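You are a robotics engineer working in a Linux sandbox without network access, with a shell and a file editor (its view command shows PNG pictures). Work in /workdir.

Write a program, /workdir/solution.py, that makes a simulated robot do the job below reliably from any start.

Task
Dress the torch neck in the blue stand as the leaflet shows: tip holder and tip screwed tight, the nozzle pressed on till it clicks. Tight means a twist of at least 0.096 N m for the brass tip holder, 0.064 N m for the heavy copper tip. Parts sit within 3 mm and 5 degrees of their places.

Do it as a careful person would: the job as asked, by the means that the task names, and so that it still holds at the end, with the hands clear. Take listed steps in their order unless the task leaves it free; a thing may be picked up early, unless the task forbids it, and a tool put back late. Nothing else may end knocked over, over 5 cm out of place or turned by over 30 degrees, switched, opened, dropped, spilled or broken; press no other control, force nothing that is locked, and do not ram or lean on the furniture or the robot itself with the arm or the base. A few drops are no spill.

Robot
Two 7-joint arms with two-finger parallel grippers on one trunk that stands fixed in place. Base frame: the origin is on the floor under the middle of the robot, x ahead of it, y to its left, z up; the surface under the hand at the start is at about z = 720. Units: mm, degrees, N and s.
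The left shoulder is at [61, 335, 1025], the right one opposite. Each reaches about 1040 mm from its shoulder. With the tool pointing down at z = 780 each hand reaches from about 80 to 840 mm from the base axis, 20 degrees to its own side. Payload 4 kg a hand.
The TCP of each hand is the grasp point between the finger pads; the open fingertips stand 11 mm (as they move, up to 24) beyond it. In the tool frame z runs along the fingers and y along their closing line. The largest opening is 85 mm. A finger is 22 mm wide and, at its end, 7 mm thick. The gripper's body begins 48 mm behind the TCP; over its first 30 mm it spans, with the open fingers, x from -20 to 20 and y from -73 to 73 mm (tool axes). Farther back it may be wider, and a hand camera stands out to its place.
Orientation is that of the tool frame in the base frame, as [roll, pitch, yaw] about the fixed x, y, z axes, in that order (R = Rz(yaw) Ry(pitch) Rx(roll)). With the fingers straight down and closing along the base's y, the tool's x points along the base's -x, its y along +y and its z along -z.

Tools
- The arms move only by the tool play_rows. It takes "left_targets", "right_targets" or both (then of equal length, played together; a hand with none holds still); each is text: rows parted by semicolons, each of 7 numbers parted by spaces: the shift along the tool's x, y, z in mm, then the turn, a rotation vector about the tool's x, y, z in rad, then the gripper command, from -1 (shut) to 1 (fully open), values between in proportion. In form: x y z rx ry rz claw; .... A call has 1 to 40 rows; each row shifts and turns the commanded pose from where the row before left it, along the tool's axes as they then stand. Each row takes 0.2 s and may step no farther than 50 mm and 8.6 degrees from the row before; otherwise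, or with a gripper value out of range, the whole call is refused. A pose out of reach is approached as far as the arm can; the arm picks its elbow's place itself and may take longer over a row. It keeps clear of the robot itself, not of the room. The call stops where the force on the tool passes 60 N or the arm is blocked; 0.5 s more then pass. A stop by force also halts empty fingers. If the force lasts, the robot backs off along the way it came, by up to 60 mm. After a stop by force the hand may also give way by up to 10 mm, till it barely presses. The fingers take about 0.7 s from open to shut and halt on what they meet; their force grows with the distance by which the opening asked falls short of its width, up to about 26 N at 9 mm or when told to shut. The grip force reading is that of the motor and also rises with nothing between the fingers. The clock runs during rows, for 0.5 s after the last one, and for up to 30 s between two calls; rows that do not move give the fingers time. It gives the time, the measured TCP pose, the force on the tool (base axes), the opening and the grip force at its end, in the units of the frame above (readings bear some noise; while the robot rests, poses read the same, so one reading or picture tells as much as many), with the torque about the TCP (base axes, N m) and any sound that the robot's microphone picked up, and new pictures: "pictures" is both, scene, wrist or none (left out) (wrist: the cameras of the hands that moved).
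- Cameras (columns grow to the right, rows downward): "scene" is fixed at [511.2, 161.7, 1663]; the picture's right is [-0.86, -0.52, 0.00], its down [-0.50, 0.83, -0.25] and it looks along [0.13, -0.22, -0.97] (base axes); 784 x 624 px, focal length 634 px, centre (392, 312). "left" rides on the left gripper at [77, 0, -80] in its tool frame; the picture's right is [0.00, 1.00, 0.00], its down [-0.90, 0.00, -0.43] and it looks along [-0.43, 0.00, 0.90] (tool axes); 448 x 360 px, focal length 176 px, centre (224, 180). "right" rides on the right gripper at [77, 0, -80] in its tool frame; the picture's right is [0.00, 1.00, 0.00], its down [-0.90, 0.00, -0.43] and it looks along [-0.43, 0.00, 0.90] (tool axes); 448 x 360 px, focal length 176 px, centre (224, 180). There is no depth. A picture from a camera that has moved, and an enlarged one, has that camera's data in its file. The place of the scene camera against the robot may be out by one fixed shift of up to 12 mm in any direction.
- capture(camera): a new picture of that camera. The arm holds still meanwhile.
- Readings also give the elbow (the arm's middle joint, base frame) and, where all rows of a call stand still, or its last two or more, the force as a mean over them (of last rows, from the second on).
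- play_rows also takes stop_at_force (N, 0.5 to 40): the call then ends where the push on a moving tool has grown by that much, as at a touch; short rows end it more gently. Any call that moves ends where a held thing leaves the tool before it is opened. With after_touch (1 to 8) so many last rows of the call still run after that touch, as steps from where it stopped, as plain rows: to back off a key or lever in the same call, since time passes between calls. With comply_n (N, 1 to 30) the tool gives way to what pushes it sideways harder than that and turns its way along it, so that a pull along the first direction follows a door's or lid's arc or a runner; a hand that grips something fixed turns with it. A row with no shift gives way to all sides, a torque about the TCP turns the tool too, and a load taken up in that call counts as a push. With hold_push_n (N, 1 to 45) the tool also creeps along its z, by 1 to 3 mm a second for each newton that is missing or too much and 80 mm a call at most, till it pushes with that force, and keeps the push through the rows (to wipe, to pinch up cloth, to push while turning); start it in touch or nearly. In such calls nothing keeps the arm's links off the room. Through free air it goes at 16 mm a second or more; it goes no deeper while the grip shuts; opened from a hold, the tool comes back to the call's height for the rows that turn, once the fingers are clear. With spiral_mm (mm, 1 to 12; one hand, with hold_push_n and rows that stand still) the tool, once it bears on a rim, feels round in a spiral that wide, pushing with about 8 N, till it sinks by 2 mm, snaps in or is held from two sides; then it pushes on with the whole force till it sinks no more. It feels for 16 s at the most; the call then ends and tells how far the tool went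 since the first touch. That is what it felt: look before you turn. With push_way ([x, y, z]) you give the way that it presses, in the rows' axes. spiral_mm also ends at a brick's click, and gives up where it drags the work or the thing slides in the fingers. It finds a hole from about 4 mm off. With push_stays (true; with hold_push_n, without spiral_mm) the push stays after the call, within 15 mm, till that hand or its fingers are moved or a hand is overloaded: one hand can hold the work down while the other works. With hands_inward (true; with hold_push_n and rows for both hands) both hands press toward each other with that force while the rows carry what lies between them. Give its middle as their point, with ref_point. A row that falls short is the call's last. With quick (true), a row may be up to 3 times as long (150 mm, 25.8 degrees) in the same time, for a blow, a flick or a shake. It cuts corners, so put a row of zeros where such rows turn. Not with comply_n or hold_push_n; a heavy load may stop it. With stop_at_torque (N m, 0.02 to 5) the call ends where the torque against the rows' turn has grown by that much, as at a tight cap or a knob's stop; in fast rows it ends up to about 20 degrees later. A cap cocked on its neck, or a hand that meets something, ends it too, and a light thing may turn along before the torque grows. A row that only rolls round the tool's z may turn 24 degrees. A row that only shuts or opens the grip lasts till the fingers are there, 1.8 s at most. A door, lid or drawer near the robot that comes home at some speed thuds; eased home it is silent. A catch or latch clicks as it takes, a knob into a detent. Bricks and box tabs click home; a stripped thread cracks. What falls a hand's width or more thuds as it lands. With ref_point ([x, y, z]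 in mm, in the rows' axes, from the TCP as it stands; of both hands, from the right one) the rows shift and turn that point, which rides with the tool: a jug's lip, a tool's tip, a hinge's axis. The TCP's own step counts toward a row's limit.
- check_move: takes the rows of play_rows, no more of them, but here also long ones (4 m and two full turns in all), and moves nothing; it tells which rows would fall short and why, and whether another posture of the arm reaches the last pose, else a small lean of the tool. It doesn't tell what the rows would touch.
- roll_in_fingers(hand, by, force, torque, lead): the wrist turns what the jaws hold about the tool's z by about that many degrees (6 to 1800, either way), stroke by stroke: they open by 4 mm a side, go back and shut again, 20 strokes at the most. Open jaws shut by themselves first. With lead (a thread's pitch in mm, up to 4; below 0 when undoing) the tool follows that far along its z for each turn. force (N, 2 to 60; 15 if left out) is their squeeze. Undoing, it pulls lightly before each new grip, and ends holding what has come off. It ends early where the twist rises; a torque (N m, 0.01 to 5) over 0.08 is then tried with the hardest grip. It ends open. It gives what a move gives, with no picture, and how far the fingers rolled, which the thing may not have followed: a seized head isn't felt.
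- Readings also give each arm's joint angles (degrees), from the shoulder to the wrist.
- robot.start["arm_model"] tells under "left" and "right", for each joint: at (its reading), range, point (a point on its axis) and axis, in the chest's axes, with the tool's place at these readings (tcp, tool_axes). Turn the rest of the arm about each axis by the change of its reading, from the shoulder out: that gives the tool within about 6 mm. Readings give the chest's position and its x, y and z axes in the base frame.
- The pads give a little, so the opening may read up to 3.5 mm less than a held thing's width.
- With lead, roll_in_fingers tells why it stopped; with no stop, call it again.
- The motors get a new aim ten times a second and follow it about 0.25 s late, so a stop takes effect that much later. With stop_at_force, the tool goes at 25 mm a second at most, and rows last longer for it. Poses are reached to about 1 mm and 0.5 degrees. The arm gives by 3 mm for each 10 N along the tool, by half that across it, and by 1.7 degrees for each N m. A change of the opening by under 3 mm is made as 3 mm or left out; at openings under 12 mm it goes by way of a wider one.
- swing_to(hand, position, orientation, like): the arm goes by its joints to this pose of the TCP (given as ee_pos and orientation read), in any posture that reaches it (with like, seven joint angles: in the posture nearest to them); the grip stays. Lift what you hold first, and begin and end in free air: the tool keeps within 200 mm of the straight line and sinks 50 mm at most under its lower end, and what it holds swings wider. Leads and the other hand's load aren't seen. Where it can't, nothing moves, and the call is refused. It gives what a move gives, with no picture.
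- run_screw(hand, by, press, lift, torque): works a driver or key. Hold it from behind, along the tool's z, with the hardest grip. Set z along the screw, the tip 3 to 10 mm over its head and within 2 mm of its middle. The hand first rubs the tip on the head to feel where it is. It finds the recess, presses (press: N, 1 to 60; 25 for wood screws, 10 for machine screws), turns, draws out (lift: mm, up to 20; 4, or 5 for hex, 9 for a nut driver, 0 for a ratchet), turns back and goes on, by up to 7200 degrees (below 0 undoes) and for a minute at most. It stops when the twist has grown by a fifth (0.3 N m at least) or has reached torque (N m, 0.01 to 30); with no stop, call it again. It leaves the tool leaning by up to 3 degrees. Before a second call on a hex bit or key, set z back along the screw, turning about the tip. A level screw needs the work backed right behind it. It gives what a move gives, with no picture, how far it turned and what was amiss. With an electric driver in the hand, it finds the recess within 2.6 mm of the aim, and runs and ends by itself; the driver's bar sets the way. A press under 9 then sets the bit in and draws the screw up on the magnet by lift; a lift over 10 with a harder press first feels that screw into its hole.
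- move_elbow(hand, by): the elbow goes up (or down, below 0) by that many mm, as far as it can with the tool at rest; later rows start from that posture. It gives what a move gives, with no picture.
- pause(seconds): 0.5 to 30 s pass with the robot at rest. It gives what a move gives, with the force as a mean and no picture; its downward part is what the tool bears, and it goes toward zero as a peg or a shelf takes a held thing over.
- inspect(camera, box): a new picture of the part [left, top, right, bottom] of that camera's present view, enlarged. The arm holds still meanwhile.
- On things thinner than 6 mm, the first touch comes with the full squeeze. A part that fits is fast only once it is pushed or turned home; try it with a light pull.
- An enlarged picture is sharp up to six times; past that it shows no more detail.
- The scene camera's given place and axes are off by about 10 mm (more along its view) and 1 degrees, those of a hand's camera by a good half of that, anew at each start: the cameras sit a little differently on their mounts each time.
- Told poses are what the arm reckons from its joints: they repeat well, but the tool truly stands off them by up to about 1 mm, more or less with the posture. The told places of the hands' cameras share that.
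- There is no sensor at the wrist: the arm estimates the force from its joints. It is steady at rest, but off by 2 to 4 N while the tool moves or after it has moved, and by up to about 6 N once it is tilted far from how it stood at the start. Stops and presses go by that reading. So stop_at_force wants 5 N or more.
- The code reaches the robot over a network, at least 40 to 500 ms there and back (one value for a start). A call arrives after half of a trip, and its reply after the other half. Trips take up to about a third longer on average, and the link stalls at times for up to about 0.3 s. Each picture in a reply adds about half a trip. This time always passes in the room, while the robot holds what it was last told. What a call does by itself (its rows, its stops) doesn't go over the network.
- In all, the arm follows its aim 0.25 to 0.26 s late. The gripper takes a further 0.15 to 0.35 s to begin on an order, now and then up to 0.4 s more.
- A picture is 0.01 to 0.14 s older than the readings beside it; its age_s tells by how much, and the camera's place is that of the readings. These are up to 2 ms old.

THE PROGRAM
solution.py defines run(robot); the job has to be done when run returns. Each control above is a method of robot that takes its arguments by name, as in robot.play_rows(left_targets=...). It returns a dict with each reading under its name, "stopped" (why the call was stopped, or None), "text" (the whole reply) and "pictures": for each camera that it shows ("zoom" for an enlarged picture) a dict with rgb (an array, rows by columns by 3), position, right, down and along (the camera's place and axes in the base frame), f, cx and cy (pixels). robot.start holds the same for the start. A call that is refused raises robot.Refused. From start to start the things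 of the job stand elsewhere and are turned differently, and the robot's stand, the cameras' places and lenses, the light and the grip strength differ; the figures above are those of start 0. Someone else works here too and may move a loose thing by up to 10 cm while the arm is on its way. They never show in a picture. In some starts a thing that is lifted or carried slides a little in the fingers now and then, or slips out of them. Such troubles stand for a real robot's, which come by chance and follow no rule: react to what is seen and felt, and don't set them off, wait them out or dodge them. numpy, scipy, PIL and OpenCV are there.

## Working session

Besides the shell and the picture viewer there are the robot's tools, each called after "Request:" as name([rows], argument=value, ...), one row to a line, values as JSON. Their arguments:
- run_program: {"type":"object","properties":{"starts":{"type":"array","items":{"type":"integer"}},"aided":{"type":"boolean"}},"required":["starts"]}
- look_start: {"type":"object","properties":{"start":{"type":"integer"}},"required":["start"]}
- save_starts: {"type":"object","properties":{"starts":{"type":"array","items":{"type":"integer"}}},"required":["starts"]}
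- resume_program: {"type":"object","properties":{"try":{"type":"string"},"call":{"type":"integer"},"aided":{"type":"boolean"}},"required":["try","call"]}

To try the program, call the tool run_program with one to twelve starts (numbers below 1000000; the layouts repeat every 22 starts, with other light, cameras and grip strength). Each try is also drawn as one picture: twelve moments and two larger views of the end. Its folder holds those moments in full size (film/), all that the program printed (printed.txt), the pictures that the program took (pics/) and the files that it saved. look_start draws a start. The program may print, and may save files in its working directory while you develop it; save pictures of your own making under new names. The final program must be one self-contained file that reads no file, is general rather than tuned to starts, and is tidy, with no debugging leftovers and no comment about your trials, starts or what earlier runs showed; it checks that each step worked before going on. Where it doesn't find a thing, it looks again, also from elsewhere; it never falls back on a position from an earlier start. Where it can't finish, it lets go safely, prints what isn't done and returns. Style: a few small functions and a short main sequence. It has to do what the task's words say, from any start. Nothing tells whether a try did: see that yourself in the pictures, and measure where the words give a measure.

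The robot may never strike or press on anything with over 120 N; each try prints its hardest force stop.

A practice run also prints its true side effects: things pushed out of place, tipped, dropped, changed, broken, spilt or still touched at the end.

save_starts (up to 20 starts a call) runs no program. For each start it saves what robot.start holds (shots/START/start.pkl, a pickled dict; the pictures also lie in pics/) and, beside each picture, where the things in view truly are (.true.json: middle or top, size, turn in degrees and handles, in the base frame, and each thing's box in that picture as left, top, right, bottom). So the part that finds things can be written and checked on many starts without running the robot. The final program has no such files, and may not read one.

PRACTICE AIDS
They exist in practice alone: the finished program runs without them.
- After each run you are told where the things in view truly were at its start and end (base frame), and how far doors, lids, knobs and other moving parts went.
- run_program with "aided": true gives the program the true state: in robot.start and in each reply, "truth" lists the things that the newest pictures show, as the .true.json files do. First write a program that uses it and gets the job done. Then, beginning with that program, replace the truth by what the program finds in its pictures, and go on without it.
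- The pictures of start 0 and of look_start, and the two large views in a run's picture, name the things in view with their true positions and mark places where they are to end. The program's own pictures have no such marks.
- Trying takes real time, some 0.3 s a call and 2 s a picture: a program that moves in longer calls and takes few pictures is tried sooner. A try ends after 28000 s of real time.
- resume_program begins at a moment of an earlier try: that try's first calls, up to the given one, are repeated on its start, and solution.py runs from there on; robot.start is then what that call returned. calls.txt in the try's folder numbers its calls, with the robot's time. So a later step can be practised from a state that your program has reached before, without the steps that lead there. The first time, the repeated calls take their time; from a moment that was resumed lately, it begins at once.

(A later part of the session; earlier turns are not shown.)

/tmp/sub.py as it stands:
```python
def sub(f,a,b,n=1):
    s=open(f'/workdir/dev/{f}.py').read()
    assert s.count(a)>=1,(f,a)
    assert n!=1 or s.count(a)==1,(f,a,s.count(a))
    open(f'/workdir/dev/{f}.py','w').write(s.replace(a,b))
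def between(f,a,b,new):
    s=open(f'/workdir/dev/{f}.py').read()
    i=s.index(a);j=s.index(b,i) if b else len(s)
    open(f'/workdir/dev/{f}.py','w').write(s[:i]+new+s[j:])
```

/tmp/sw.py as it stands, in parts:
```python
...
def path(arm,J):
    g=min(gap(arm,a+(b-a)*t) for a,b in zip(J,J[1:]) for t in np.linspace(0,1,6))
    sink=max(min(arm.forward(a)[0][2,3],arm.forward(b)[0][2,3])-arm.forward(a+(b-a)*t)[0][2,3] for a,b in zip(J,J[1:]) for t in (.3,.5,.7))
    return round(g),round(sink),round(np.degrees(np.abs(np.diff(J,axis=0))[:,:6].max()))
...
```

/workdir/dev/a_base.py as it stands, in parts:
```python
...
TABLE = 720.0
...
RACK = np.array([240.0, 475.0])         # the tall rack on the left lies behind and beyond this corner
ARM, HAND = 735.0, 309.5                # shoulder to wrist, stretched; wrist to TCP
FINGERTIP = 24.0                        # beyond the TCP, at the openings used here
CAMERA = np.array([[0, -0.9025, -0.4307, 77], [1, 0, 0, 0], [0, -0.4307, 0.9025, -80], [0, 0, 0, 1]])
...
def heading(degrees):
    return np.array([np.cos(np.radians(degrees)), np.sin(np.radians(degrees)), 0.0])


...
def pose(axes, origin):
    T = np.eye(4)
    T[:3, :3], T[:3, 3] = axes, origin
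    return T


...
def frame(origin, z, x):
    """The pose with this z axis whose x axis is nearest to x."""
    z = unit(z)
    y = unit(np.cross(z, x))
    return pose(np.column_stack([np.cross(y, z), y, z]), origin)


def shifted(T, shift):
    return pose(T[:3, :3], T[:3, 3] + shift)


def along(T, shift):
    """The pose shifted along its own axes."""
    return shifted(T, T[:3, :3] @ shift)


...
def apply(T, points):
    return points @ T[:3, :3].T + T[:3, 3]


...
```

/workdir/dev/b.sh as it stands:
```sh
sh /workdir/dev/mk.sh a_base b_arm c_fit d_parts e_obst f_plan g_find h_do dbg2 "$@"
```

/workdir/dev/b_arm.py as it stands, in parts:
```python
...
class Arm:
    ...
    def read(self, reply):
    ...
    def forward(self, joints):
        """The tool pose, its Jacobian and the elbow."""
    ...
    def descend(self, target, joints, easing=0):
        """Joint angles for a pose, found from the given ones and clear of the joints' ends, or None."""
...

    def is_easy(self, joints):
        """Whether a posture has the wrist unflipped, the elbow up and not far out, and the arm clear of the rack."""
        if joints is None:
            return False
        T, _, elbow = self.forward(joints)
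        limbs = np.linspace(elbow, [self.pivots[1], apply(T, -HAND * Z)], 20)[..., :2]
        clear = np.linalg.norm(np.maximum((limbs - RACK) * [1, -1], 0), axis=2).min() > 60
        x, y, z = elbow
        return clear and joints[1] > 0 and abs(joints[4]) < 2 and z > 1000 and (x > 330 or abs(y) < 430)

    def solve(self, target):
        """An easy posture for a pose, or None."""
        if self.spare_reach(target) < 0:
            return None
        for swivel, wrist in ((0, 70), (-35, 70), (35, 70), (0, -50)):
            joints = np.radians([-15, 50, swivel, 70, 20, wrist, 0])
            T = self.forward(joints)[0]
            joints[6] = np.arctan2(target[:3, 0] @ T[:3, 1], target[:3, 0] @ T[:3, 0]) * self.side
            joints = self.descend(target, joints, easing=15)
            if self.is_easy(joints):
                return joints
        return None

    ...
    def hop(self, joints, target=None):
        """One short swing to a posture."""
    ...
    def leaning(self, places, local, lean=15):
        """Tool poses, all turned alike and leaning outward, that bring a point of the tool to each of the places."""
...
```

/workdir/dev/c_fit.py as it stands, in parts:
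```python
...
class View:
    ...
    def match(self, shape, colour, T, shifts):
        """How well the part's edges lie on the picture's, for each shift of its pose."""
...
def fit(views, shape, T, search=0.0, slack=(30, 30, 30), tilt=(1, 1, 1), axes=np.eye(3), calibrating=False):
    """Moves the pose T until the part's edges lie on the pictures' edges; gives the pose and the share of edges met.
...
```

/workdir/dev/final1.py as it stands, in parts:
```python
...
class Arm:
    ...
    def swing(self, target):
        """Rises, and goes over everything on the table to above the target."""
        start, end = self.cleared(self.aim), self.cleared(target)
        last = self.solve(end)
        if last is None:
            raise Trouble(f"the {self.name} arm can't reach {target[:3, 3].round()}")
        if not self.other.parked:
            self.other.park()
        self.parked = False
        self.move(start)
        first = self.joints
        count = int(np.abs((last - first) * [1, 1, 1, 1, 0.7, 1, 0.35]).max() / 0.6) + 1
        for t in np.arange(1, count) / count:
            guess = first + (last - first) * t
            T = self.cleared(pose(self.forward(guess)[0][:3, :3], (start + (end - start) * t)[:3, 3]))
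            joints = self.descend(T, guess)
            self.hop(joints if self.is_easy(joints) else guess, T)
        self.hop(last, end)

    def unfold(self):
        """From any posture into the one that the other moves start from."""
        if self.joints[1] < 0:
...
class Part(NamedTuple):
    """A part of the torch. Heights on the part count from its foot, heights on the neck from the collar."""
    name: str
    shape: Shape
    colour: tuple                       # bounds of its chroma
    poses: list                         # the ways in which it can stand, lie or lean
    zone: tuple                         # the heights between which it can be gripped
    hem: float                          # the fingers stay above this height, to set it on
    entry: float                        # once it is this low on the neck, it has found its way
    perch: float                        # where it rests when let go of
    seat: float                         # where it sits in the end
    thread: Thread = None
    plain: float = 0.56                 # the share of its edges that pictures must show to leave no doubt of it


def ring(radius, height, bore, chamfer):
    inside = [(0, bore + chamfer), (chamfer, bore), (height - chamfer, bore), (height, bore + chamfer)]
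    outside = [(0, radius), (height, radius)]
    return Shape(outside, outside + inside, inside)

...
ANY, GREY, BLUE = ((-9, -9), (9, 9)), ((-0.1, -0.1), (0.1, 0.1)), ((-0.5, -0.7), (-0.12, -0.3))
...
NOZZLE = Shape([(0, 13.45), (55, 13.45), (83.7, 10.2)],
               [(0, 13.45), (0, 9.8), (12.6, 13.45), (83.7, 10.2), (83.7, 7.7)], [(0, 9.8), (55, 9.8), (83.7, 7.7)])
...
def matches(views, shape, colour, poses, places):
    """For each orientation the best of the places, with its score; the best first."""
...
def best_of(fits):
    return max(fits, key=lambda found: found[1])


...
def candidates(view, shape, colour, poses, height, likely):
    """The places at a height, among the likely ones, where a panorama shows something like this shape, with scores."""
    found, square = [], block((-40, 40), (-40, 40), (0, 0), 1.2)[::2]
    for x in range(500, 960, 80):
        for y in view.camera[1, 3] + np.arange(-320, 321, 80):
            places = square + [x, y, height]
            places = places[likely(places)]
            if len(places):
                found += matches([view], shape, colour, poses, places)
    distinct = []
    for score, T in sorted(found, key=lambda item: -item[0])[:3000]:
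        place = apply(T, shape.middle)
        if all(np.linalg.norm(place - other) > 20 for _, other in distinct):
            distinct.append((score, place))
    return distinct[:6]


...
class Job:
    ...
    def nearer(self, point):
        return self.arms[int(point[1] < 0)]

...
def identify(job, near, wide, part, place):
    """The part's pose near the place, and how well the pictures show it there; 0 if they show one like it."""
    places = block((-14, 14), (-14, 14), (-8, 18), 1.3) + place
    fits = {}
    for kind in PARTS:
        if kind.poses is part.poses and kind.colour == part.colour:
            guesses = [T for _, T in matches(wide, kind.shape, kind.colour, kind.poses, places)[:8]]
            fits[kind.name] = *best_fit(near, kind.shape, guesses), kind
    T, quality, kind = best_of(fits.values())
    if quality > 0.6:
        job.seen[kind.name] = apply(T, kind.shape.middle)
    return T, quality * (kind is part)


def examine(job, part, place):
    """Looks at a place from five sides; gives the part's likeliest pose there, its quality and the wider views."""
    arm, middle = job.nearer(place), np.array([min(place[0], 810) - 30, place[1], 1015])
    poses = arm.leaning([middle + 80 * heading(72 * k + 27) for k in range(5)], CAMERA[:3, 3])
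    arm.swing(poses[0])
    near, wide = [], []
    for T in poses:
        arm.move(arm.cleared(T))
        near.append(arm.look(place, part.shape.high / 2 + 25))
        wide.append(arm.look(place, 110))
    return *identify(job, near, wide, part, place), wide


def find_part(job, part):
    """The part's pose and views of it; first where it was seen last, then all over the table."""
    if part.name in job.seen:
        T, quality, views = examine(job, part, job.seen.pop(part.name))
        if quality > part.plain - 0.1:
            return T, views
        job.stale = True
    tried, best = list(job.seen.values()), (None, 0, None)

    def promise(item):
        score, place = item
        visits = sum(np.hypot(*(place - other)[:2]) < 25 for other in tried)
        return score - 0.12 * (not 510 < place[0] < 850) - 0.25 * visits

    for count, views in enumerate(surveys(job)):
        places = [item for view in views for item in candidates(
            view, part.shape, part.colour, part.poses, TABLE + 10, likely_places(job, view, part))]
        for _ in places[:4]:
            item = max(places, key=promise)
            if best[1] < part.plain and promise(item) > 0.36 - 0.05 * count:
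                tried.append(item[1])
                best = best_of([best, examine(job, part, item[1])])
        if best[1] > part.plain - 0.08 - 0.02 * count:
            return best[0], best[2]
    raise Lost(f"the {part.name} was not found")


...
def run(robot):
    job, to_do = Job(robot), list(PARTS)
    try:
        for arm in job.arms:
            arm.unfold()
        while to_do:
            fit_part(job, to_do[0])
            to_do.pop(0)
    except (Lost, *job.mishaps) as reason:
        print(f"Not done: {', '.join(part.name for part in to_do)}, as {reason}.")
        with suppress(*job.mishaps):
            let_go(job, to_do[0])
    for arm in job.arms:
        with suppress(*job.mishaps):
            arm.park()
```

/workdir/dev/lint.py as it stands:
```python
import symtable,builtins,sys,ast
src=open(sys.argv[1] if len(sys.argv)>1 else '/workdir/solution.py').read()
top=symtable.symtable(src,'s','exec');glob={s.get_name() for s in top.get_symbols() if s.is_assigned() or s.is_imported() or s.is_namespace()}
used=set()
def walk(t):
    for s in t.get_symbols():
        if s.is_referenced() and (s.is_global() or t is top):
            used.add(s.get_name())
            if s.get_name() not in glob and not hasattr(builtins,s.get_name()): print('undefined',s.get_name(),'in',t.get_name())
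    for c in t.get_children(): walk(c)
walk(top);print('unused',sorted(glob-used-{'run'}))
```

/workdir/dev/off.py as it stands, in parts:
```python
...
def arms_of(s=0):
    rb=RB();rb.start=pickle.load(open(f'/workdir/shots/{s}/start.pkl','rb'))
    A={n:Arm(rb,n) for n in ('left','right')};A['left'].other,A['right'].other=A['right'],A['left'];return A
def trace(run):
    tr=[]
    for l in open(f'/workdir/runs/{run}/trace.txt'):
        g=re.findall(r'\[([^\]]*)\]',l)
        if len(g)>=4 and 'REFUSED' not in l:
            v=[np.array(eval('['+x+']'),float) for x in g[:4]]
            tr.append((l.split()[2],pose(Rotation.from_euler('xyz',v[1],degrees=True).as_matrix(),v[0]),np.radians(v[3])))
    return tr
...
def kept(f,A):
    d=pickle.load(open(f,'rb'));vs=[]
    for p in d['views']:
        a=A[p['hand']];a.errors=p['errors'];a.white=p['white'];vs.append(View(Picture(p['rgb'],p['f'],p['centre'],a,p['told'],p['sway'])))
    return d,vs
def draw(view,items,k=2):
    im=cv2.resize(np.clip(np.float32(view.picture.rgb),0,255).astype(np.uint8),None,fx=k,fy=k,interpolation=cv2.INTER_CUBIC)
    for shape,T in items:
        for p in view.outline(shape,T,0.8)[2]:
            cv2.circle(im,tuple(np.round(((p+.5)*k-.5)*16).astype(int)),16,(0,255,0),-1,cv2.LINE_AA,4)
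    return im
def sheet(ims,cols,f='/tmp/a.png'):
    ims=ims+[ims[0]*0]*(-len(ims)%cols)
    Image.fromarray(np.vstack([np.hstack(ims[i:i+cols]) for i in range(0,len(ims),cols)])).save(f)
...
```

```bash
cd /workdir; cp dev/old37/[a-h]_*.py dev/; cat > /tmp/ed.py <<'E'
exec(open('/tmp/sub.py').read())
sub('a_base','''ARM, HAND =''','''RACK = np.array([240.0, 475.0])         # the near corner of the tall rack, as near as it ever stands on the left
ARM, HAND =''')
between('b_arm','    def is_easy','    def solve','''    def nears_rack(self, joints):
        T, _, elbow = self.forward(joints)
        limbs = np.linspace(elbow, [self.pivots[1], apply(T, -HAND * Z)], 20)[..., :2]
        return np.linalg.norm(np.maximum((limbs - RACK) * [1, -1], 0), axis=2).min() < 60

    def is_easy(self, joints):
        """Whether a posture is clear of the rack, with the wrist unflipped and the elbow up and not out to the side."""
        if joints is None or self.nears_rack(joints):
            return False
        x, y, z = self.forward(joints)[2]
        return joints[1] > 0 and abs(joints[4]) < 2 and z > 1000 and (x > 330 or abs(y) < 430)

''')
sub('b_arm','''            joints = self.descend(T, guess)
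            self.hop(joints if self.is_easy(joints) else guess, T)
''','''            joints = self.descend(T, guess)
            while joints is not None and self.nears_rack(joints) and T[1, 3] > -100:
                T = shifted(T, -35 * Y)
                joints = self.descend(T, guess)
            self.hop(joints if self.is_easy(joints) else guess, T)
''')
sub('g_find','''    arm, middle = job.nearer(place), np.array([min(place[0], 810) - 30, place[1], 1015])
''','''    arm, ahead = job.nearer(place), np.clip(place[0], 510, 810) - 30
    middle = np.array([ahead, np.clip(place[1], -500, 190 + 0.3 * ahead), 1015])
''')
sub('g_find','''        for _ in places[:4]:
''','''        for _ in places[:6]:
''')
sub('g_find','''                best = best_of([best, examine(job, part, item[1])])
''','''                with suppress(*job.mishaps):
                    best = best_of([best, examine(job, part, item[1])])
''')
sub('g_find','matches(wide, kind.shape, kind.colour, kind.poses','matches(wide, kind.shape, kind.fringe, kind.poses')
sub('g_find','view, part.shape, part.colour, part.poses, TABLE','view, part.shape, part.fringe, part.poses, TABLE')
sub('d_parts','''must show to leave no doubt of it
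''','''must show to leave no doubt of it

    @property
    def fringe(self):
        """The colour along its edges: the polished nozzle mirrors whatever it lies on."""
        return ANY if self.shape is NOZZLE else self.colour
''')
sub('d_parts','return distinct[:6]','return distinct[:12]')
E
python3 /tmp/ed.py; cat > /tmp/ex.py <<'E'
exec(open('/workdir/dev/off.py').read())
A=arms_of(0);arm=A['left']
def gap(arm,j):
    T,_,e=arm.forward(j);L=np.linspace(e,[arm.pivots[1],apply(T,-HAND*Z)],20)[...,:2].reshape(-1,2)*[1,arm.side]
    d=(L-RACK)*[1,-1];return (np.linalg.norm(np.maximum(d,0),axis=1)+np.minimum(d.max(1),0)).min()
for ahead in (480,520,560,620,700,780):
    middle=np.array([ahead,190+.3*ahead,1015])
    poses = arm.leaning([middle + 80 * heading(72 * k + 27) for k in range(5)], CAMERA[:3, 3])
    print(middle,[None if arm.solve(T) is None else round(gap(arm,arm.solve(T))) for T in poses])
E
python3 /tmp/ex.py; sh dev/b.sh; python3 dev/lint.py; time python3 dev/mock.py 2 11 | tail -20
```

```text
[ 480.  334. 1015.] [114, 84, None, 140, 140]
[ 520.  346. 1015.] [110, 85, 124, 140, 140]
[ 560.  358. 1015.] [106, 85, 119, 140, 138]
[ 620.  376. 1015.] [104, 83, 111, 138, 134]
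[ 700.  400. 1015.] [104, 82, 102, 132, 131]
[ 780.  424. 1015.] [104, 84, 99, 129, 129]
unused []
    grasp [('right', 0.43, True, 1, 90)]
   nozzle
    grasp [('right', 0.62, True, 0, 90)]
calls 396 time 791
start 11 [ 753.93 -140.03  797.31]
   insulator
    grasp [('left', 1.5, True, 30, 30)]
   spring
    grasp [('left', 1.81, True, 45, 45)]
   holder
    grasp [('left', 0.92, True, 6, 90)]
   diffuser
    grasp [('right', 0.87, True, 13, 12)]
   tip
    grasp [('right', 1.49, True, 8, 84)]
   nozzle
    grasp [('right', 30.78, False, 21, 96)]
Trying again with the nozzle: the fingers could not get at the nozzle
    grasp [('right', 0.37, True, 0, 84)]
calls 401 time 803
real	0m48.312s
user	0m47.789s
sys	0m0.133s
```

Request:
run_program(starts=[64,69,72,71,62,65])

```text
start 64: the program ran to its end; ended at 1496 s after 957 calls; force stops 0; side effects: none; picture: runs/039_start64/film.png
truly, at the start (base frame, mm): blue torch neck stand middle [676.0, -126.0, 774.0], turned 50.0 degrees; red neck insulator middle [732.0, 87.0, 726.0], turned -19.0 degrees; steel nozzle spring middle [606.0, 63.0, 725.0], turned -35.0 degrees; white gas diffuser middle [811.0, -251.0, 729.0], turned -6.0 degrees; brass tip holder middle [566.0, 164.0, 728.0], turned 178.0 degrees; heavy copper tip middle [583.0, -387.0, 726.0], turned -118.0 degrees; conical nozzle middle [779.0, -368.0, 745.0], turned 75.0 degrees; small parts board middle [748.0, 180.0, 729.0], turned -88.0 degrees; folded blue t-shirt middle [727.0, 417.0, 749.0], turned -89.0 degrees; small spares board middle [757.0, -323.0, 734.0], turned -95.0 degrees
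truly, at the end (base frame, mm): blue torch neck stand middle [676.0, -126.0, 774.0], turned 50.0 degrees; red neck insulator middle [696.0, -103.0, 804.0], turned 39.0 degrees; steel nozzle spring middle [696.0, -103.0, 815.0], turned 97.0 degrees; white gas diffuser middle [696.0, -103.0, 841.0], turned 14.0 degrees; brass tip holder middle [696.0, -103.0, 835.0], turned 145.0 degrees; heavy copper tip middle [696.0, -103.0, 861.0], turned -159.0 degrees; conical nozzle middle [696.0, -103.0, 840.0], turned -158.0 degrees; folded blue t-shirt middle [727.0, 417.0, 749.0], turned -89.0 degrees; folded blue t-shirt middle [732.0, 422.0, 729.0], turned -91.0 degrees; blue work t-shirt middle [732.0, -542.0, 768.0], its own corners (two of the hem, then the upper outer ends) [[724.0, -448.0, 728.0], [751.0, -553.0, 726.0], [603.0, -462.0, 736.0], [792.0, -473.0, 725.0]], the middle of its top edge [700.0, -653.0, 729.0], 12% lying open; grey laundry tray middle [710.0, -550.0, 750.0], turned 180.0 degrees; small spares board middle [757.0, -323.0, 734.0], turned -95.0 degrees; small parts board middle [748.0, 180.0, 729.0], turned -88.0 degrees

start 69: the program ran to its end; ended at 1453 s after 917 calls; force stops 0; side effects: none; picture: runs/039_start69/film.png
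truly, at the start (base frame, mm): blue torch neck stand middle [603.0, 42.0, 774.0], turned -5.0 degrees; red neck insulator middle [521.0, 324.0, 726.0], turned -92.0 degrees; steel nozzle spring middle [736.0, 202.0, 725.0], turned 92.0 degrees; white gas diffuser middle [588.0, -72.0, 728.0], turned 38.0 degrees; brass tip holder middle [627.0, 283.0, 740.0], turned -19.0 degrees; heavy copper tip middle [788.0, -227.0, 726.0], turned -34.0 degrees; conical nozzle middle [648.0, -167.0, 745.0], turned -104.0 degrees; small parts board middle [712.0, 295.0, 729.0], turned -94.0 degrees; small spares board middle [675.0, -196.0, 734.0], turned -89.0 degrees
truly, at the end (base frame, mm): blue torch neck stand middle [603.0, 42.0, 774.0], turned -5.0 degrees; red neck insulator middle [632.0, 40.0, 804.0], turned -93.0 degrees; steel nozzle spring middle [633.0, 40.0, 815.0], turned 102.0 degrees; white gas diffuser middle [633.0, 40.0, 841.0], turned 166.0 degrees; brass tip holder middle [633.0, 39.0, 835.0], turned 108.0 degrees; heavy copper tip middle [633.0, 39.0, 861.0], turned 180.0 degrees; conical nozzle middle [633.0, 40.0, 841.0], turned -159.0 degrees; blue work t-shirt middle [682.0, -392.0, 768.0], its own corners (two of the hem, then the upper outer ends) [[674.0, -298.0, 728.0], [701.0, -403.0, 726.0], [553.0, -312.0, 736.0], [742.0, -323.0, 725.0]], the middle of its top edge [650.0, -503.0, 729.0], 12% lying open; grey laundry tray middle [660.0, -400.0, 750.0], turned 180.0 degrees; folded blue t-shirt middle [677.0, 567.0, 749.0], turned -89.0 degrees; folded blue t-shirt middle [682.0, 572.0, 729.0], turned -91.0 degrees; small parts board middle [712.0, 295.0, 729.0], turned -94.0 degrees; small spares board middle [675.0, -196.0, 734.0],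 turned -89.0 degrees

start 72: the program ran to its end; ended at 2037 s after 1081 calls; force stops 0; side effects: none; picture: runs/039_start72/film.png
truly, at the start (base frame, mm): blue torch neck stand middle [664.0, 77.0, 774.0], turned -145.0 degrees; red neck insulator middle [713.0, 254.0, 726.0], turned -55.0 degrees; steel nozzle spring middle [626.0, 241.0, 725.0], turned -177.0 degrees; white gas diffuser middle [682.0, -38.0, 740.0], turned 15.0 degrees; brass tip holder middle [512.0, 299.0, 728.0], turned 99.0 degrees; heavy copper tip middle [796.0, -68.0, 726.0], turned -88.0 degrees; conical nozzle middle [689.0, -174.0, 734.0], turned -87.0 degrees; small spares board middle [622.0, -83.0, 734.0], turned -89.0 degrees; small parts board middle [699.0, 341.0, 729.0], turned -102.0 degrees; blue work t-shirt middle [682.0, -342.0, 768.0], its own corners (two of the hem, then the upper outer ends) [[674.0, -248.0, 728.0], [701.0, -353.0, 726.0], [553.0, -262.0, 736.0], [742.0, -273.0, 725.0]], the middle of its top edge [650.0, -453.0, 729.0], 12% lying open
truly, at the end (base frame, mm): blue torch neck stand middle [664.0, 77.0, 774.0], turned -145.0 degrees; red neck insulator middle [639.0, 60.0, 804.0], turned -75.0 degrees; steel nozzle spring middle [639.0, 60.0, 815.0], turned -163.0 degrees; white gas diffuser middle [639.0, 60.0, 841.0], turned -175.0 degrees; brass tip holder middle [639.0, 60.0, 835.0], turned 125.0 degrees; heavy copper tip middle [639.0, 60.0, 861.0], turned 120.0 degrees; conical nozzle middle [640.0, 59.0, 840.0], turned -103.0 degrees; blue work t-shirt middle [682.0, -342.0, 768.0], its own corners (two of the hem, then the upper outer ends) [[674.0, -248.0, 728.0], [701.0, -353.0, 726.0], [553.0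, -262.0, 736.0], [742.0, -273.0, 725.0]], the middle of its top edge [650.0, -453.0, 729.0], 12% lying open; grey laundry tray middle [660.0, -350.0, 750.0], turned 180.0 degrees; small parts board middle [699.0, 341.0, 729.0], turned -102.0 degrees; folded blue t-shirt middle [677.0, 617.0, 749.0], turned -89.0 degrees; folded blue t-shirt middle [682.0, 622.0, 729.0], turned -91.0 degrees; small spares board middle [622.0, -83.0, 734.0], turned -89.0 degrees
Trying again with the nozzle: the nozzle is no longer where it was seen
Trying again with the nozzle: the nozzle is no longer where it was seen
Trying again with the nozzle: the nozzle has turned in the fingers

start 71: the program ran to its end; ended at 1745 s after 984 calls; force stops 0; side effects: none; picture: runs/039_start71/film.png
truly, at the start (base frame, mm): blue torch neck stand middle [719.0, 120.0, 774.0], turned 50.0 degrees; red neck insulator middle [864.0, 449.0, 726.0], turned 35.0 degrees; steel nozzle spring middle [608.0, 247.0, 725.0], turned -86.0 degrees; white gas diffuser middle [814.0, -198.0, 728.0], turned 102.0 degrees; brass tip holder middle [567.0, 362.0, 728.0], turned -121.0 degrees; heavy copper tip middle [657.0, -25.0, 726.0], turned 167.0 degrees; conical nozzle middle [698.0, -182.0, 745.0], turned 76.0 degrees; small spares board middle [686.0, -139.0, 734.0], turned -96.0 degrees; blue work t-shirt middle [732.0, -342.0, 768.0], its own corners (two of the hem, then the upper outer ends) [[724.0, -248.0, 728.0], [751.0, -353.0, 726.0], [603.0, -262.0, 736.0], [792.0, -273.0, 725.0]], the middle of its top edge [700.0, -453.0, 729.0], 12% lying open; grey laundry tray middle [710.0, -350.0, 750.0], turned 180.0 degrees; small parts board middle [728.0, 367.0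, 729.0], turned -95.0 degrees
truly, at the end (base frame, mm): blue torch neck stand middle [719.0, 120.0, 774.0], turned 50.0 degrees; red neck insulator middle [738.0, 143.0, 804.0], turned 10.0 degrees; steel nozzle spring middle [738.0, 143.0, 815.0], turned 73.0 degrees; white gas diffuser middle [738.0, 143.0, 841.0], turned 104.0 degrees; brass tip holder middle [738.0, 143.0, 835.0], turned 165.0 degrees; heavy copper tip middle [738.0, 143.0, 861.0], turned -146.0 degrees; conical nozzle middle [737.0, 144.0, 840.0], turned -143.0 degrees; blue work t-shirt middle [732.0, -342.0, 768.0], its own corners (two of the hem, then the upper outer ends) [[724.0, -248.0, 728.0], [751.0, -353.0, 726.0], [603.0, -262.0, 736.0], [792.0, -273.0, 725.0]], the middle of its top edge [700.0, -453.0, 729.0], 12% lying open; grey laundry tray middle [710.0, -350.0, 750.0], turned 180.0 degrees; small parts board middle [728.0, 367.0, 729.0], turned -95.0 degrees; folded blue t-shirt middle [727.0, 617.0, 749.0], turned -89.0 degrees; folded blue t-shirt middle [732.0, 622.0, 729.0], turned -91.0 degrees; small spares board middle [686.0, -139.0, 734.0], turned -96.0 degrees
Trying again with the diffuser: it found no way there; nothing moved

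start 62: the program ran to its end; ended at 1742 s after 944 calls; force stops 0; side effects: none; picture: runs/039_start62/film.png
truly, at the start (base frame, mm): blue torch neck stand middle [637.0, -90.0, 774.0], turned 11.0 degrees; red neck insulator middle [688.0, 93.0, 726.0], turned 37.0 degrees; steel nozzle spring middle [615.0, 104.0, 725.0], turned 6.0 degrees; white gas diffuser middle [600.0, -354.0, 728.0], turned -78.0 degrees; brass tip holder middle [572.0, 114.0, 728.0], turned 87.0 degrees; heavy copper tip middle [772.0, -214.0, 726.0], turned 32.0 degrees; conical nozzle middle [510.0, -240.0, 734.0], turned 122.0 degrees; small spares board middle [654.0, -248.0, 734.0], turned -103.0 degrees; blue work t-shirt middle [683.0, -492.0, 768.0], its own corners (two of the hem, then the upper outer ends) [[674.0, -398.0, 728.0], [702.0, -502.0, 726.0], [554.0, -411.0, 736.0], [742.0, -423.0, 725.0]], the middle of its top edge [650.0, -602.0, 729.0], 12% lying open; small parts board middle [611.0, 192.0, 729.0], turned -87.0 degrees; grey laundry tray middle [660.0, -500.0, 750.0], turned 180.0 degrees; folded blue t-shirt middle [676.0, 468.0, 749.0], turned -89.0 degrees; folded blue t-shirt middle [682.0, 472.0, 729.0], turned -91.0 degrees
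truly, at the end (base frame, mm): blue torch neck stand middle [637.0, -90.0, 774.0], turned 11.0 degrees; red neck insulator middle [666.0, -85.0, 804.0], turned 32.0 degrees; steel nozzle spring middle [666.0, -84.0, 815.0], turned 39.0 degrees; brass tip holder middle [666.0, -85.0, 835.0], turned 138.0 degrees; heavy copper tip middle [666.0, -85.0, 861.0], turned 32.0 degrees; conical nozzle middle [666.0, -85.0, 840.0], turned -48.0 degrees; blue work t-shirt middle [683.0, -492.0, 768.0], its own corners (two of the hem, then the upper outer ends) [[674.0, -398.0, 728.0], [702.0, -502.0, 726.0], [554.0, -411.0, 736.0], [742.0, -423.0, 725.0]], the middle of its top edge [650.0, -602.0, 729.0], 12% lying open; folded blue t-shirt middle [676.0, 468.0, 749.0], turned -89.0 degrees; grey laundry tray middle [660.0, -500.0, 750.0], turned 180.0 degrees; folded blue t-shirt middle [682.0, 472.0, 729.0], turned -91.0 degrees; small spares board middle [654.0, -248.0, 734.0], turned -103.0 degrees; small parts board middle [611.0, 192.0, 729.0], turned -87.0 degrees
Trying again with the diffuser: the fingers missed the diffuser

start 65: the program ran to its end; ended at 1568 s after 864 calls; force stops 0; side effects: none; picture: runs/039_start65/film.png
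truly, at the start (base frame, mm): blue torch neck stand middle [668.0, -116.0, 774.0], turned -34.0 degrees; red neck insulator middle [742.0, 164.0, 738.0], turned 165.0 degrees; steel nozzle spring middle [649.0, 221.0, 725.0], turned 127.0 degrees; white gas diffuser middle [567.0, -404.0, 728.0], turned 98.0 degrees; brass tip holder middle [593.0, 50.0, 728.0], turned -1.0 degrees; heavy copper tip middle [782.0, -344.0, 738.0], turned 153.0 degrees; conical nozzle middle [589.0, -265.0, 733.0], turned 154.0 degrees; small parts board middle [668.0, 133.0, 729.0], turned -93.0 degrees; small spares board middle [703.0, -332.0, 734.0], turned -95.0 degrees; blue work t-shirt middle [683.0, -542.0, 768.0], its own corners (two of the hem, then the upper outer ends) [[674.0, -448.0, 728.0], [702.0, -552.0, 726.0], [554.0, -461.0, 736.0], [742.0, -473.0, 725.0]], the middle of its top edge [650.0, -652.0, 729.0], 12% lying open; folded blue t-shirt middle [676.0, 418.0, 749.0], turned -89.0 degrees; grey laundry tray middle [660.0, -550.0, 750.0], turned 180.0 degrees; folded blue t-shirt middle [682.0, 422.0, 729.0], turned -91.0 degrees
truly, at the end (base frame, mm): blue torch neck stand middle [668.0, -116.0, 774.0], turned -34.0 degrees; red neck insulator middle [693.0, -133.0, 804.0], turned -132.0 degrees; steel nozzle spring middle [693.0, -132.0, 815.0], turned 12.0 degrees; brass tip holder middle [693.0, -132.0, 835.0], turned 144.0 degrees; heavy copper tip middle [693.0, -132.0, 861.0], turned -84.0 degrees; conical nozzle middle [693.0, -132.0, 840.0], turned -118.0 degrees; folded blue t-shirt middle [676.0, 418.0, 749.0], turned -89.0 degrees; folded blue t-shirt middle [682.0, 422.0, 729.0], turned -91.0 degrees; blue work t-shirt middle [683.0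, -542.0, 768.0], its own corners (two of the hem, then the upper outer ends) [[674.0, -448.0, 728.0], [702.0, -552.0, 726.0], [554.0, -461.0, 736.0], [742.0, -473.0, 725.0]], the middle of its top edge [650.0, -652.0, 729.0], 12% lying open; grey laundry tray middle [660.0, -550.0, 750.0], turned 180.0 degrees; small spares board middle [703.0, -332.0, 734.0], turned -95.0 degrees; small parts board middle [668.0, 133.0, 729.0], turned -93.0 degrees
```

```bash
cd /workdir; cat > /tmp/near.py <<'E'
exec(open('/workdir/dev/off.py').read())
def gap(e,w,side):
    P=np.linspace(e,w,22);dx=P[:,0]-240;dy=475-side*P[:,1];return (np.hypot(np.maximum(dx,0),np.maximum(dy,0))+np.minimum(np.maximum(dx,dy),0)).min()
for d in sorted(glob.glob('/workdir/runs/'+sys.argv[1]+'_*')):
    out=[]
    for l in open(d+'/trace.txt'):
        g=re.findall(r'\[([^\]]*)\]',l)
        if len(g)>=5 and 'REFUSED' not in l and l.split()[2]=='left':
            v=[np.array(eval('['+x+']'),float) for x in g[:5]];n=int(l.split()[0])
            T=pose(Rotation.from_euler('xyz',v[1],degrees=True).as_matrix(),v[0])
            out.append((round(min(gap(np.array([61,335,1025]),v[4],1),gap(v[4],apply(T,-HAND*Z),1))),n,l.split()[1][:5],v[4].round().tolist()))
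    print(d[-11:],*sorted(out)[:2])
E
python3 /tmp/near.py 039; grep -B3 -A3 REFUSED runs/039_start71/trace.txt | cut -c1-330; grep -E "trouble|grasp|hover|gripped|in hand nozzle|identify nozzle|pressed|laid|rolling" runs/039_start72/log.txt | tail -32 | cut -c1-220; grep -B6 -A8 trouble runs/039_start62/log.txt | cut -c1-220
```

```text
039_start62 (104, 19, 'swing', [188.0, 364.0, 1424.0]) (104, 327, 'swing', [187.0, 364.0, 1424.0])
039_start64 (100, 294, 'swing', [311.0, 388.0, 1358.0]) (103, 316, 'swing', [189.0, 365.0, 1424.0])
039_start65 (105, 19, 'swing', [189.0, 363.0, 1424.0]) (105, 187, 'swing', [189.0, 362.0, 1424.0])
039_start69 (78, 1, 'swing', [221.0, 397.0, 1408.0]) (91, 121, 'play_', [126.0, 359.0, 1439.0])
039_start71 (67, 359, 'swing', [281.0, 419.0, 1372.0]) (80, 1, 'swing', [190.0, 395.0, 1420.0])
039_start72 (65, 1, 'swing', [194.0, 410.0, 1416.0]) (89, 349, 'swing', [301.0, 399.0, 1363.0])
562 play_rows right 965.1 [808.4, -190.7, 746.0] [179.8, 30.1, 132.4] F [-1.6, -0.6, -0.6] w 19.3 J [21.2, 73.9, -0.7, 40.0, 33.9, 59.0, 95.1] [439.0, -188.9, 1141.1] 
563 play_rows right 967.0 [808.8, -190.2, 776.2] [179.8, 30.1, 132.3] F [-0.3, 2.8, 0.2] w 19.3 J [21.1, 71.5, -1.2, 39.8, 33.5, 61.3, 96.5] [434.1, -190.9, 1157.8] 
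564 play_rows right 968.8 [808.4, -190.3, 921.0] [179.9, 30.0, 132.4] F [-2.3, -1.5, -1.1] w 19.3 J [20.7, 64.0, -3.0, 29.7, 31.5, 76.7, 105.8] [416.2, -201.2, 1208.9] 
565 swing_to REFUSED it found no way there; nothing moved {'hand': 'right', 'position': [758.0767082253122, -80.976644491893, 930.202869149546], 'orientation': [162.5212048088612, -8.17701017546763, 54.12847631987504], 'like': [22.21479816704536, 55.3117919336016, -6.008067570309278, 42.6904469923235, 17.65874716614576, 67.27731
565 play_rows right 970.4 [808.6, -190.0, 921.1] [179.9, 30.1, 132.4] F [-1.1, 0.9, -0.8] w 19.3 J [20.8, 64.0, -2.9, 29.8, 31.6, 76.6, 105.7] [415.2, -201.0, 1208.9] 
566 swing_to right 973.4 [580.2, 41.7, 921.5] [180.0, 30.2, 112.5] F [0.5, 1.7, -1.8] w 19.3 J [47.4, 64.0, -3.2, 29.9, 30.0, 99.6, 64.9] [320.0, -55.1, 1210.1] 
567 play_rows right 980.9 [580.7, 42.5, 754.9] [180.0, 30.2, 112.5] F [-1.3, -0.6, -0.2] w 19.3 J [47.3, 73.4, -2.9, 39.6, 29.9, 82.6, 56.0] [337.9, -36.9, 1145.0] 
[332 577s] hover holder 0.88 [0.22 0.17 0.04]
[343 595s] gripped holder 0.82 13.0 12.4 [-10.16   0.19  19.24]
[545 983s] grasp [('right', 0.68, True, 5, 6)]
[554 1009s] hover diffuser 0.88 [-0.08  0.44  0.41]
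[564 1026s] gripped diffuser 0.87 18.7 19.2 [-0.46 -0.1  18.94]
[618 1123s] grasp [('right', 4.29, False, 20, 90), ('left', 4.44, False, 30, 90)]
[626 1147s] hover tip 0.81 [ 0.04  0.22 -0.67]
[632 1160s] gripped tip 0.8 38.2 38.0 [-6.18 -0.2  20.87]
[638 1183s] laid [546.  24. 720.] -0.14
[669 1226s] grasp [('left', 0.43, True, 0, 90)]
[677 1246s] hover tip 0.95 [ 0.   -0.03 -0.51]
[688 1264s] gripped tip 0.95 11.9 11.7 [-0.17 -0.59 19.67]
[866 1643s] identify nozzle [ 689.25 -173.24  730.  ] [ 689.38 -174.45  733.13] [ 1.    0.05 -0.  ] {'nozzle': 0.56}
[866 1643s] grasp [('right', 0.37, True, 0, 90)]
[874 1665s] hover nozzle 0.39 [-1.11  0.6  -2.43]
[874 1665s] trouble the nozzle is no longer where it was seen None fit_part:1402 fetch:1376 pick_up:1074
[902 1700s] identify nozzle [ 689.38 -174.45  733.13] [ 689.27 -174.45  732.47] [1.   0.05 0.01] {'nozzle': 0.56}
[902 1700s] grasp [('right', 0.53, True, 0, 90)]
[910 1724s] hover nozzle 0.43 [-0.6   0.44 -0.76]
[910 1724s] trouble the nozzle is no longer where it was seen None fit_part:1402 fetch:1376 pick_up:1074
[938 1758s] identify nozzle [ 689.27 -174.45  732.47] [ 689.41 -174.47  733.04] [ 1.    0.05 -0.  ] {'nozzle': 0.6}
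[938 1758s] grasp [('right', 0.57, True, 12, 90)]
[946 1781s] hover nozzle 0.54 [-1.4   0.25 -3.05]
[955 1797s] gripped nozzle 0.41 26.3 26.9 [ 1.67  2.77 19.18]
[956 1799s] trouble the nozzle has turned in the fingers None fit_part:1402 fetch:1378 set_on:1233 upright:1213
[960 1816s] laid [546.  24. 720.] -4.33
[990 1856s] identify nozzle [546.  24. 728.] [542.08  30.41 731.83] [0.73 0.69 0.01] {'nozzle': 0.55}
[990 1856s] grasp [('left', 0.37, True, 0, 90)]
[998 1881s] hover nozzle 0.67 [0.32 0.21 1.29]
[1009 1899s] gripped nozzle 0.67 26.6 26.9 [-1.53  0.46 12.48]
[1025 1929s] in hand nozzle [0.66 0.66 0.66 0.66] [-0.47  0.24  0.83] 1.36 26.6
[1071 2016s] pressed left 18 True 5.5/-1/0 3.5/-1/2 1.5/-0/0 1.1/2/1 0.9/3/0 -2.6/2/2 -4.5/3/2 -5.1/5/2 -5.5/6/2 -6.0/8/1 -6.2/10/0 -6.4/12/1 -6.8/14/1 -14.4/7/1 -15.9/7/1 -17.4/9/1
[419 768s] candidates diffuser [(0.82, 600.0, -355.0), (0.7, 536.0, -218.0), (0.6, 609.0, -163.0), (0.59, 649.0, -122.0), (0.58, 588.0, -29.0)]
[444 804s] identify diffuser [ 599.7  -355.05  730.  ] [ 600.33 -353.46  728.85] [-0. -0.  1.] {'spring': 0.49, 'diffuser': 0.8}
[444 804s] grasp [('right', 0.69, True, 6, 6)]
[452 831s] hover diffuser 0.87 [-0.09  0.23  0.38]
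[460 845s] down diffuser [-0.2   0.66 -0.62] [ 0.2 -1.5 -0.4] 25.2
[463 848s] gripped diffuser 0.65 0.0 19.2 [-0.49 -0.07 17.71]
[464 850s] trouble the fingers missed the diffuser None fit_part:1402 fetch:1376 pick_up:1090
[492 884s] identify diffuser [ 600.33 -353.46  728.85] [ 584.38 -372.46  734.26] [ 0.    0.99 -0.16] {'spring': 0.34, 'diffuser': 0.25}
[522 909s] candidates diffuser [(0.85, 661.0, -337.0), (0.7, 539.0, -223.0), (0.74, 474.0, 284.0), (0.74, 477.0, -310.0), (0.73, 502.0, -282.0)]
[547 948s] identify diffuser [ 660.6  -337.24  730.  ] [ 660.08 -334.48  728.47] [-0.  0.  1.] {'spring': 0.47, 'diffuser': 0.86}
[547 948s] grasp [('right', 0.69, True, 6, 6)]
[555 974s] hover diffuser 0.9 [0.17 0.35 1.  ]
[561 986s] down diffuser [-0.11 -0.3  -0.04] [-0.4 -1.1 -1.1] 24.8
[564 989s] gripped diffuser 0.89 19.2 19.2 [ 0.35  0.02 18.06]
[573 1009s] neck right [666.29 -84.17 797.79] 0.58
```

```bash
cd /workdir; grep -hE "hover nozzle" runs/03[1259]_*/log.txt | awk '{print $5}' | sort | tr '\n' ' '; echo; grep -hE "gripped nozzle" runs/03[1259]_*/log.txt | awk '{print $5}' | sort | tr '\n' ' '; echo;  grep -hE "(hover|gripped|identify) nozzle" runs/032_start28/log.txt; ls runs/039_start72/k*nozzle*; cat > /tmp/v.py <<'E'
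exec(open('/workdir/dev/off.py').read())
A=arms_of(0);ims=[]
for f in sorted(glob.glob('/workdir/runs/039_start72/k*hover_nozzle.pkl'))+sorted(glob.glob('/workdir/runs/039_start72/k*pick_nozzle.pkl'))[:1]:
    d,V=kept(f,A);print(apply(d['T'],NOZZLE.middle),d['T'][:3,2])
    ims+=[draw(v,[(NOZZLE,d['T'])],1) for v in V]
sheet(ims,4)
E
python3 /tmp/v.py
```

```text
0.39 0.43 0.49 0.52 0.54 0.54 0.54 0.55 0.57 0.57 0.58 0.6 0.6 0.61 0.61 0.62 0.62 0.62 0.63 0.63 0.64 0.64 0.64 0.64 0.65 0.65 0.66 0.67 0.7 0.7 0.71 0.71 0.72 0.72 0.72 0.73 0.75 0.76 0.77 0.78 
0.38 0.41 0.47 0.5 0.5 0.52 0.53 0.54 0.54 0.55 0.55 0.56 0.57 0.59 0.59 0.61 0.63 0.63 0.63 0.64 0.64 0.64 0.65 0.65 0.65 0.66 0.66 0.67 0.68 0.68 0.72 0.73 0.74 0.75 0.75 0.76 0.78 
[901 1646s] identify nozzle [ 689.25 -172.07  730.  ] [ 688.87 -173.21  732.14] [ 1.    0.06 -0.  ] {'nozzle': 0.6}
[909 1669s] hover nozzle 0.52 [0.09 0.05 0.79]
[920 1687s] gripped nozzle 0.57 26.8 26.9 [-1.74  0.59 14.91]
runs/039_start72/k0866_examine_nozzle.pkl
runs/039_start72/k0874_hover_nozzle.pkl
runs/039_start72/k0902_examine_nozzle.pkl
runs/039_start72/k0910_hover_nozzle.pkl
runs/039_start72/k0938_examine_nozzle.pkl
runs/039_start72/k0954_pick_nozzle.pkl
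runs/039_start72/k0990_examine_nozzle.pkl
runs/039_start72/k1008_pick_nozzle.pkl
runs/039_start72/k1025_inhand_nozzle.pkl
[ 688.26 -173.85  730.7 ] [ 1.    0.06 -0.05]
[ 688.67 -174.01  731.7 ] [ 1.    0.06 -0.04]
[ 687.97 -174.22  729.89] [ 1.    0.05 -0.06]
```

View /tmp/a.png

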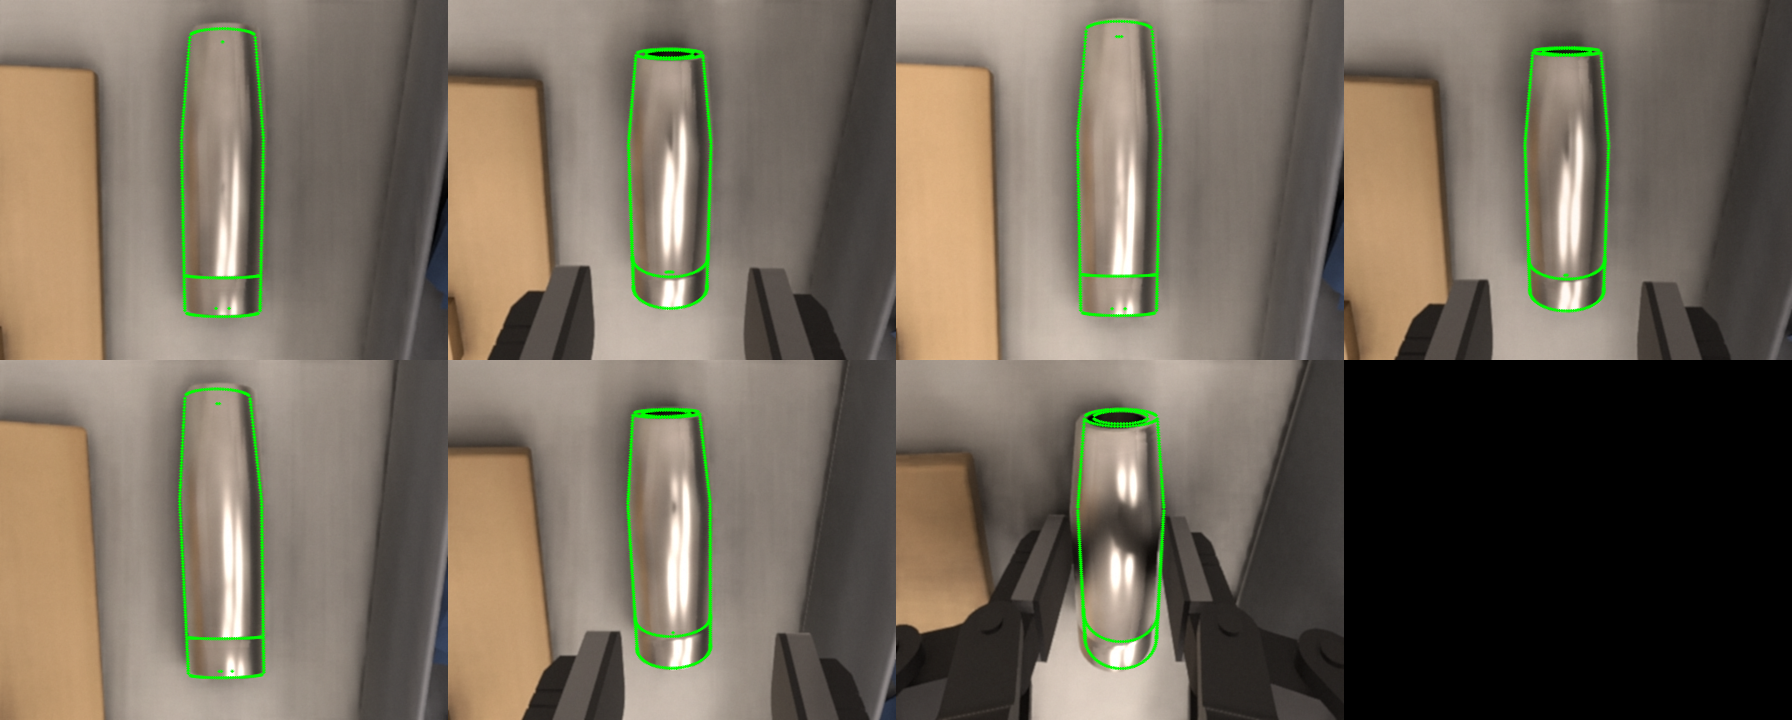

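```bash
cd /workdir; cat > /tmp/hv.py <<'E'
exec(open('/workdir/dev/off.py').read())
A=arms_of(0)
def nums(s): return np.array(re.findall(r'-?\d+\.?\d*(?:e-?\d+)?',s),float)
for run in sorted(glob.glob('/workdir/runs/03[29]_*')):
    ids=[]
    for l in open(run+'/log.txt'):
        m=re.match(r'\[(\d+) .*?\] identify nozzle \[(.*?)\] \[(.*?)\] \[(.*?)\] (\{.*\})',l)
        if m and max(eval(m[5]).values())>.4: ids.append((int(m[1]),nums(m[3]),nums(m[4])))
    for f in sorted(glob.glob(run+'/k*hover_nozzle.pkl')+glob.glob(run+'/k*pick_nozzle.pkl')):
        n=int(os.path.basename(f)[1:5]);c=[i for i in ids if i[0]<n]
        if not c: continue
        _,mid,ax=c[-1];d,V=kept(f,A);T0=along(frame(mid,ax,X if abs(ax[0])<.7 else Y),-NOZZLE.middle);s=f[14:25]+' %d'%n
        for search in (0,3):
            T,q=fit(V[:2],NOZZLE,T0,search,slack=(2,2,2),tilt=(.05,)*3);s+=f' | {q:.2f} {(apply(T,NOZZLE.middle)-mid).round(1)}'
            if len(V)>2:
                T,q=fit(V,NOZZLE,T,slack=(1,1,1),tilt=(.05,)*3);s+=f' > {q:.2f}'
        print(s)
E
python3 /tmp/hv.py
```

```text
032_start22 886 | 0.76 [ 0.1  0.  -0.2] > 0.76 | 0.76 [ 0.1  0.  -0.2] > 0.76
032_start23 766 | 0.59 [-0.   0.1  0.4] > 0.48 | 0.59 [-0.   0.1  0.4] > 0.48
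032_start24 801 | 0.78 [0.3 0.1 0.9] > 0.75 | 0.78 [0.3 0.1 0.9] > 0.75
032_start25 921 | 0.50 [ 0.4 -0.3 -0.2] > 0.39 | 0.50 [ 0.4 -0.4 -0.2] > 0.39
032_start26 867 | 0.78 [0.1 0.1 1.5] > 0.78 | 0.78 [0.1 0.1 1.5] > 0.78
032_start27 872 | 0.61 [-0.9  0.5 -1.9] > 0.61 | 0.61 [-0.9  0.5 -1.9] > 0.61
032_start28 919 | 0.52 [0.1 0.  0.8] > 0.57 | 0.52 [0.1 0.  0.8] > 0.57
032_start29 915 | 0.57 [-0.2  0.1  0.7] > 0.55 | 0.57 [-0.2  0.1  0.7] > 0.55
032_start30 1311 | 0.66 [-0.2 -0.3  0.8] > 0.65 | 0.66 [-0.2 -0.3  0.8] > 0.65
032_start31 831 | 0.55 [-0.3  0.4  0.9] > 0.53 | 0.55 [-0.3  0.4  0.9] > 0.53
039_start62 874 | 0.54 [-0.2 -0.3  1.2] > 0.60 | 0.54 [-0.2 -0.3  1.2] > 0.59
039_start64 887 | 0.66 [-0.   0.2 -0.1] > 0.68 | 0.66 [-0.   0.2 -0.1] > 0.68
039_start65 793 | 0.70 [-0.1 -0.3  0.2] > 0.68 | 0.70 [-0.1 -0.3  0.2] > 0.69
039_start69 845 | 0.71 [-0.4  0.2 -0.3] > 0.63 | 0.71 [-0.4  0.2 -0.3] > 0.63
039_start71 912 | 0.64 [-1.1  0.2 -2.6] > 0.49 | 0.64 [-1.1  0.2 -2.6] > 0.49
039_start72 874 | 0.44 [0.1 0.3 0.9] | 0.40 [-1.1  0.6 -2.3]
039_start72 910 | 0.40 [-0.2  0.3  0.6] | 0.43 [-0.6  0.4 -0.9]
039_start72 954 | 0.54 [-1.4  0.3 -3. ] > 0.41 | 0.54 [-1.4  0.3 -3. ] > 0.40
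039_start72 1008 | 0.67 [0.3 0.2 1.3] > 0.67 | 0.67 [0.3 0.2 1.4] > 0.67
```

```bash
cd /workdir; grep -h -B1 "trouble the .* no longer" runs/0[23]*_*/log.txt | grep hover | cut -c1-80; for p in insulator spring holder diffuser tip; do echo -n "$p: "; grep -hE "hover $p" runs/03[1259]_*/log.txt | awk '{print $5}' | sort | head -8 | tr '\n' ' '; echo; done; grep -hE "in hand nozzle" runs/03[1259]_*/log.txt | cut -d'[' -f3 | tr -d ']' | awk '{m=$1; for(i=2;i<=4;i++) if($i>m) m=$i; print m}' | sort | head -8 | tr '\n' ' '; echo; grep -hE "sits nozzle" runs/03[1259]_*/log.txt | awk '{for(i=1;i<=NF;i++) if($i ~ /\]$/ && i>4){print $(i+2); break}}' | sort | head -8 | tr '\n' ' '; echo; grep -hE "identify nozzle" runs/03[1259]_*/log.txt | awk '{print $NF}' | tr -d '}' | sort | tr '\n' ' '; grep -h REFUSED runs/03*/trace.txt | cut -c1-120
```

```text
[1887 2898s] hover nozzle 0.4 [-0.48 -0.71 -0.43]
[874 1665s] hover nozzle 0.39 [-1.11  0.6  -2.43]
[910 1724s] hover nozzle 0.43 [-0.6   0.44 -0.76]
insulator: 0.82 0.86 0.86 0.87 0.88 0.88 0.89 0.91 
spring: 0.66 0.67 0.71 0.71 0.73 0.74 0.76 0.77 
holder: 0.67 0.75 0.78 0.79 0.8 0.82 0.82 0.83 
diffuser: 0.66 0.68 0.69 0.7 0.71 0.71 0.71 0.72 
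tip: 0.54 0.7 0.71 0.76 0.76 0.76 0.77 0.77 
0.62 0.65 0.66 0.66 0.67 0.67 0.68 0.69 
0.59 0.61 0.62 0.64 0.65 0.65 0.65 0.65 
0.09 0.12 0.12 0.13 0.14 0.14 0.14 0.15 0.15 0.17 0.17 0.17 0.17 0.18 0.19 0.19 0.2 0.2 0.2 0.2 0.21 0.21 0.22 0.22 0.23 0.23 0.24 0.27 0.27 0.3 0.34 0.5 0.51 0.52 0.54 0.54 0.55 0.55 0.55 0.56 0.56 0.56 0.56 0.56 0.57 0.57 0.57 0.57 0.59 0.6 0.6 0.6 0.6 0.61 0.61 0.61 0.61 0.62 0.62 0.62 0.62 0.62 0.63 0.63 0.64 0.64 0.64 0.64 0.65 0.65 0.67 0.68 0.69 331 swing_to REFUSED it found no way there; nothing moved {'hand': 'right', 'position': [704.3859455214862, 99.839610899
565 swing_to REFUSED it found no way there; nothing moved {'hand': 'right', 'position': [758.0767082253122, -80.97664449
```

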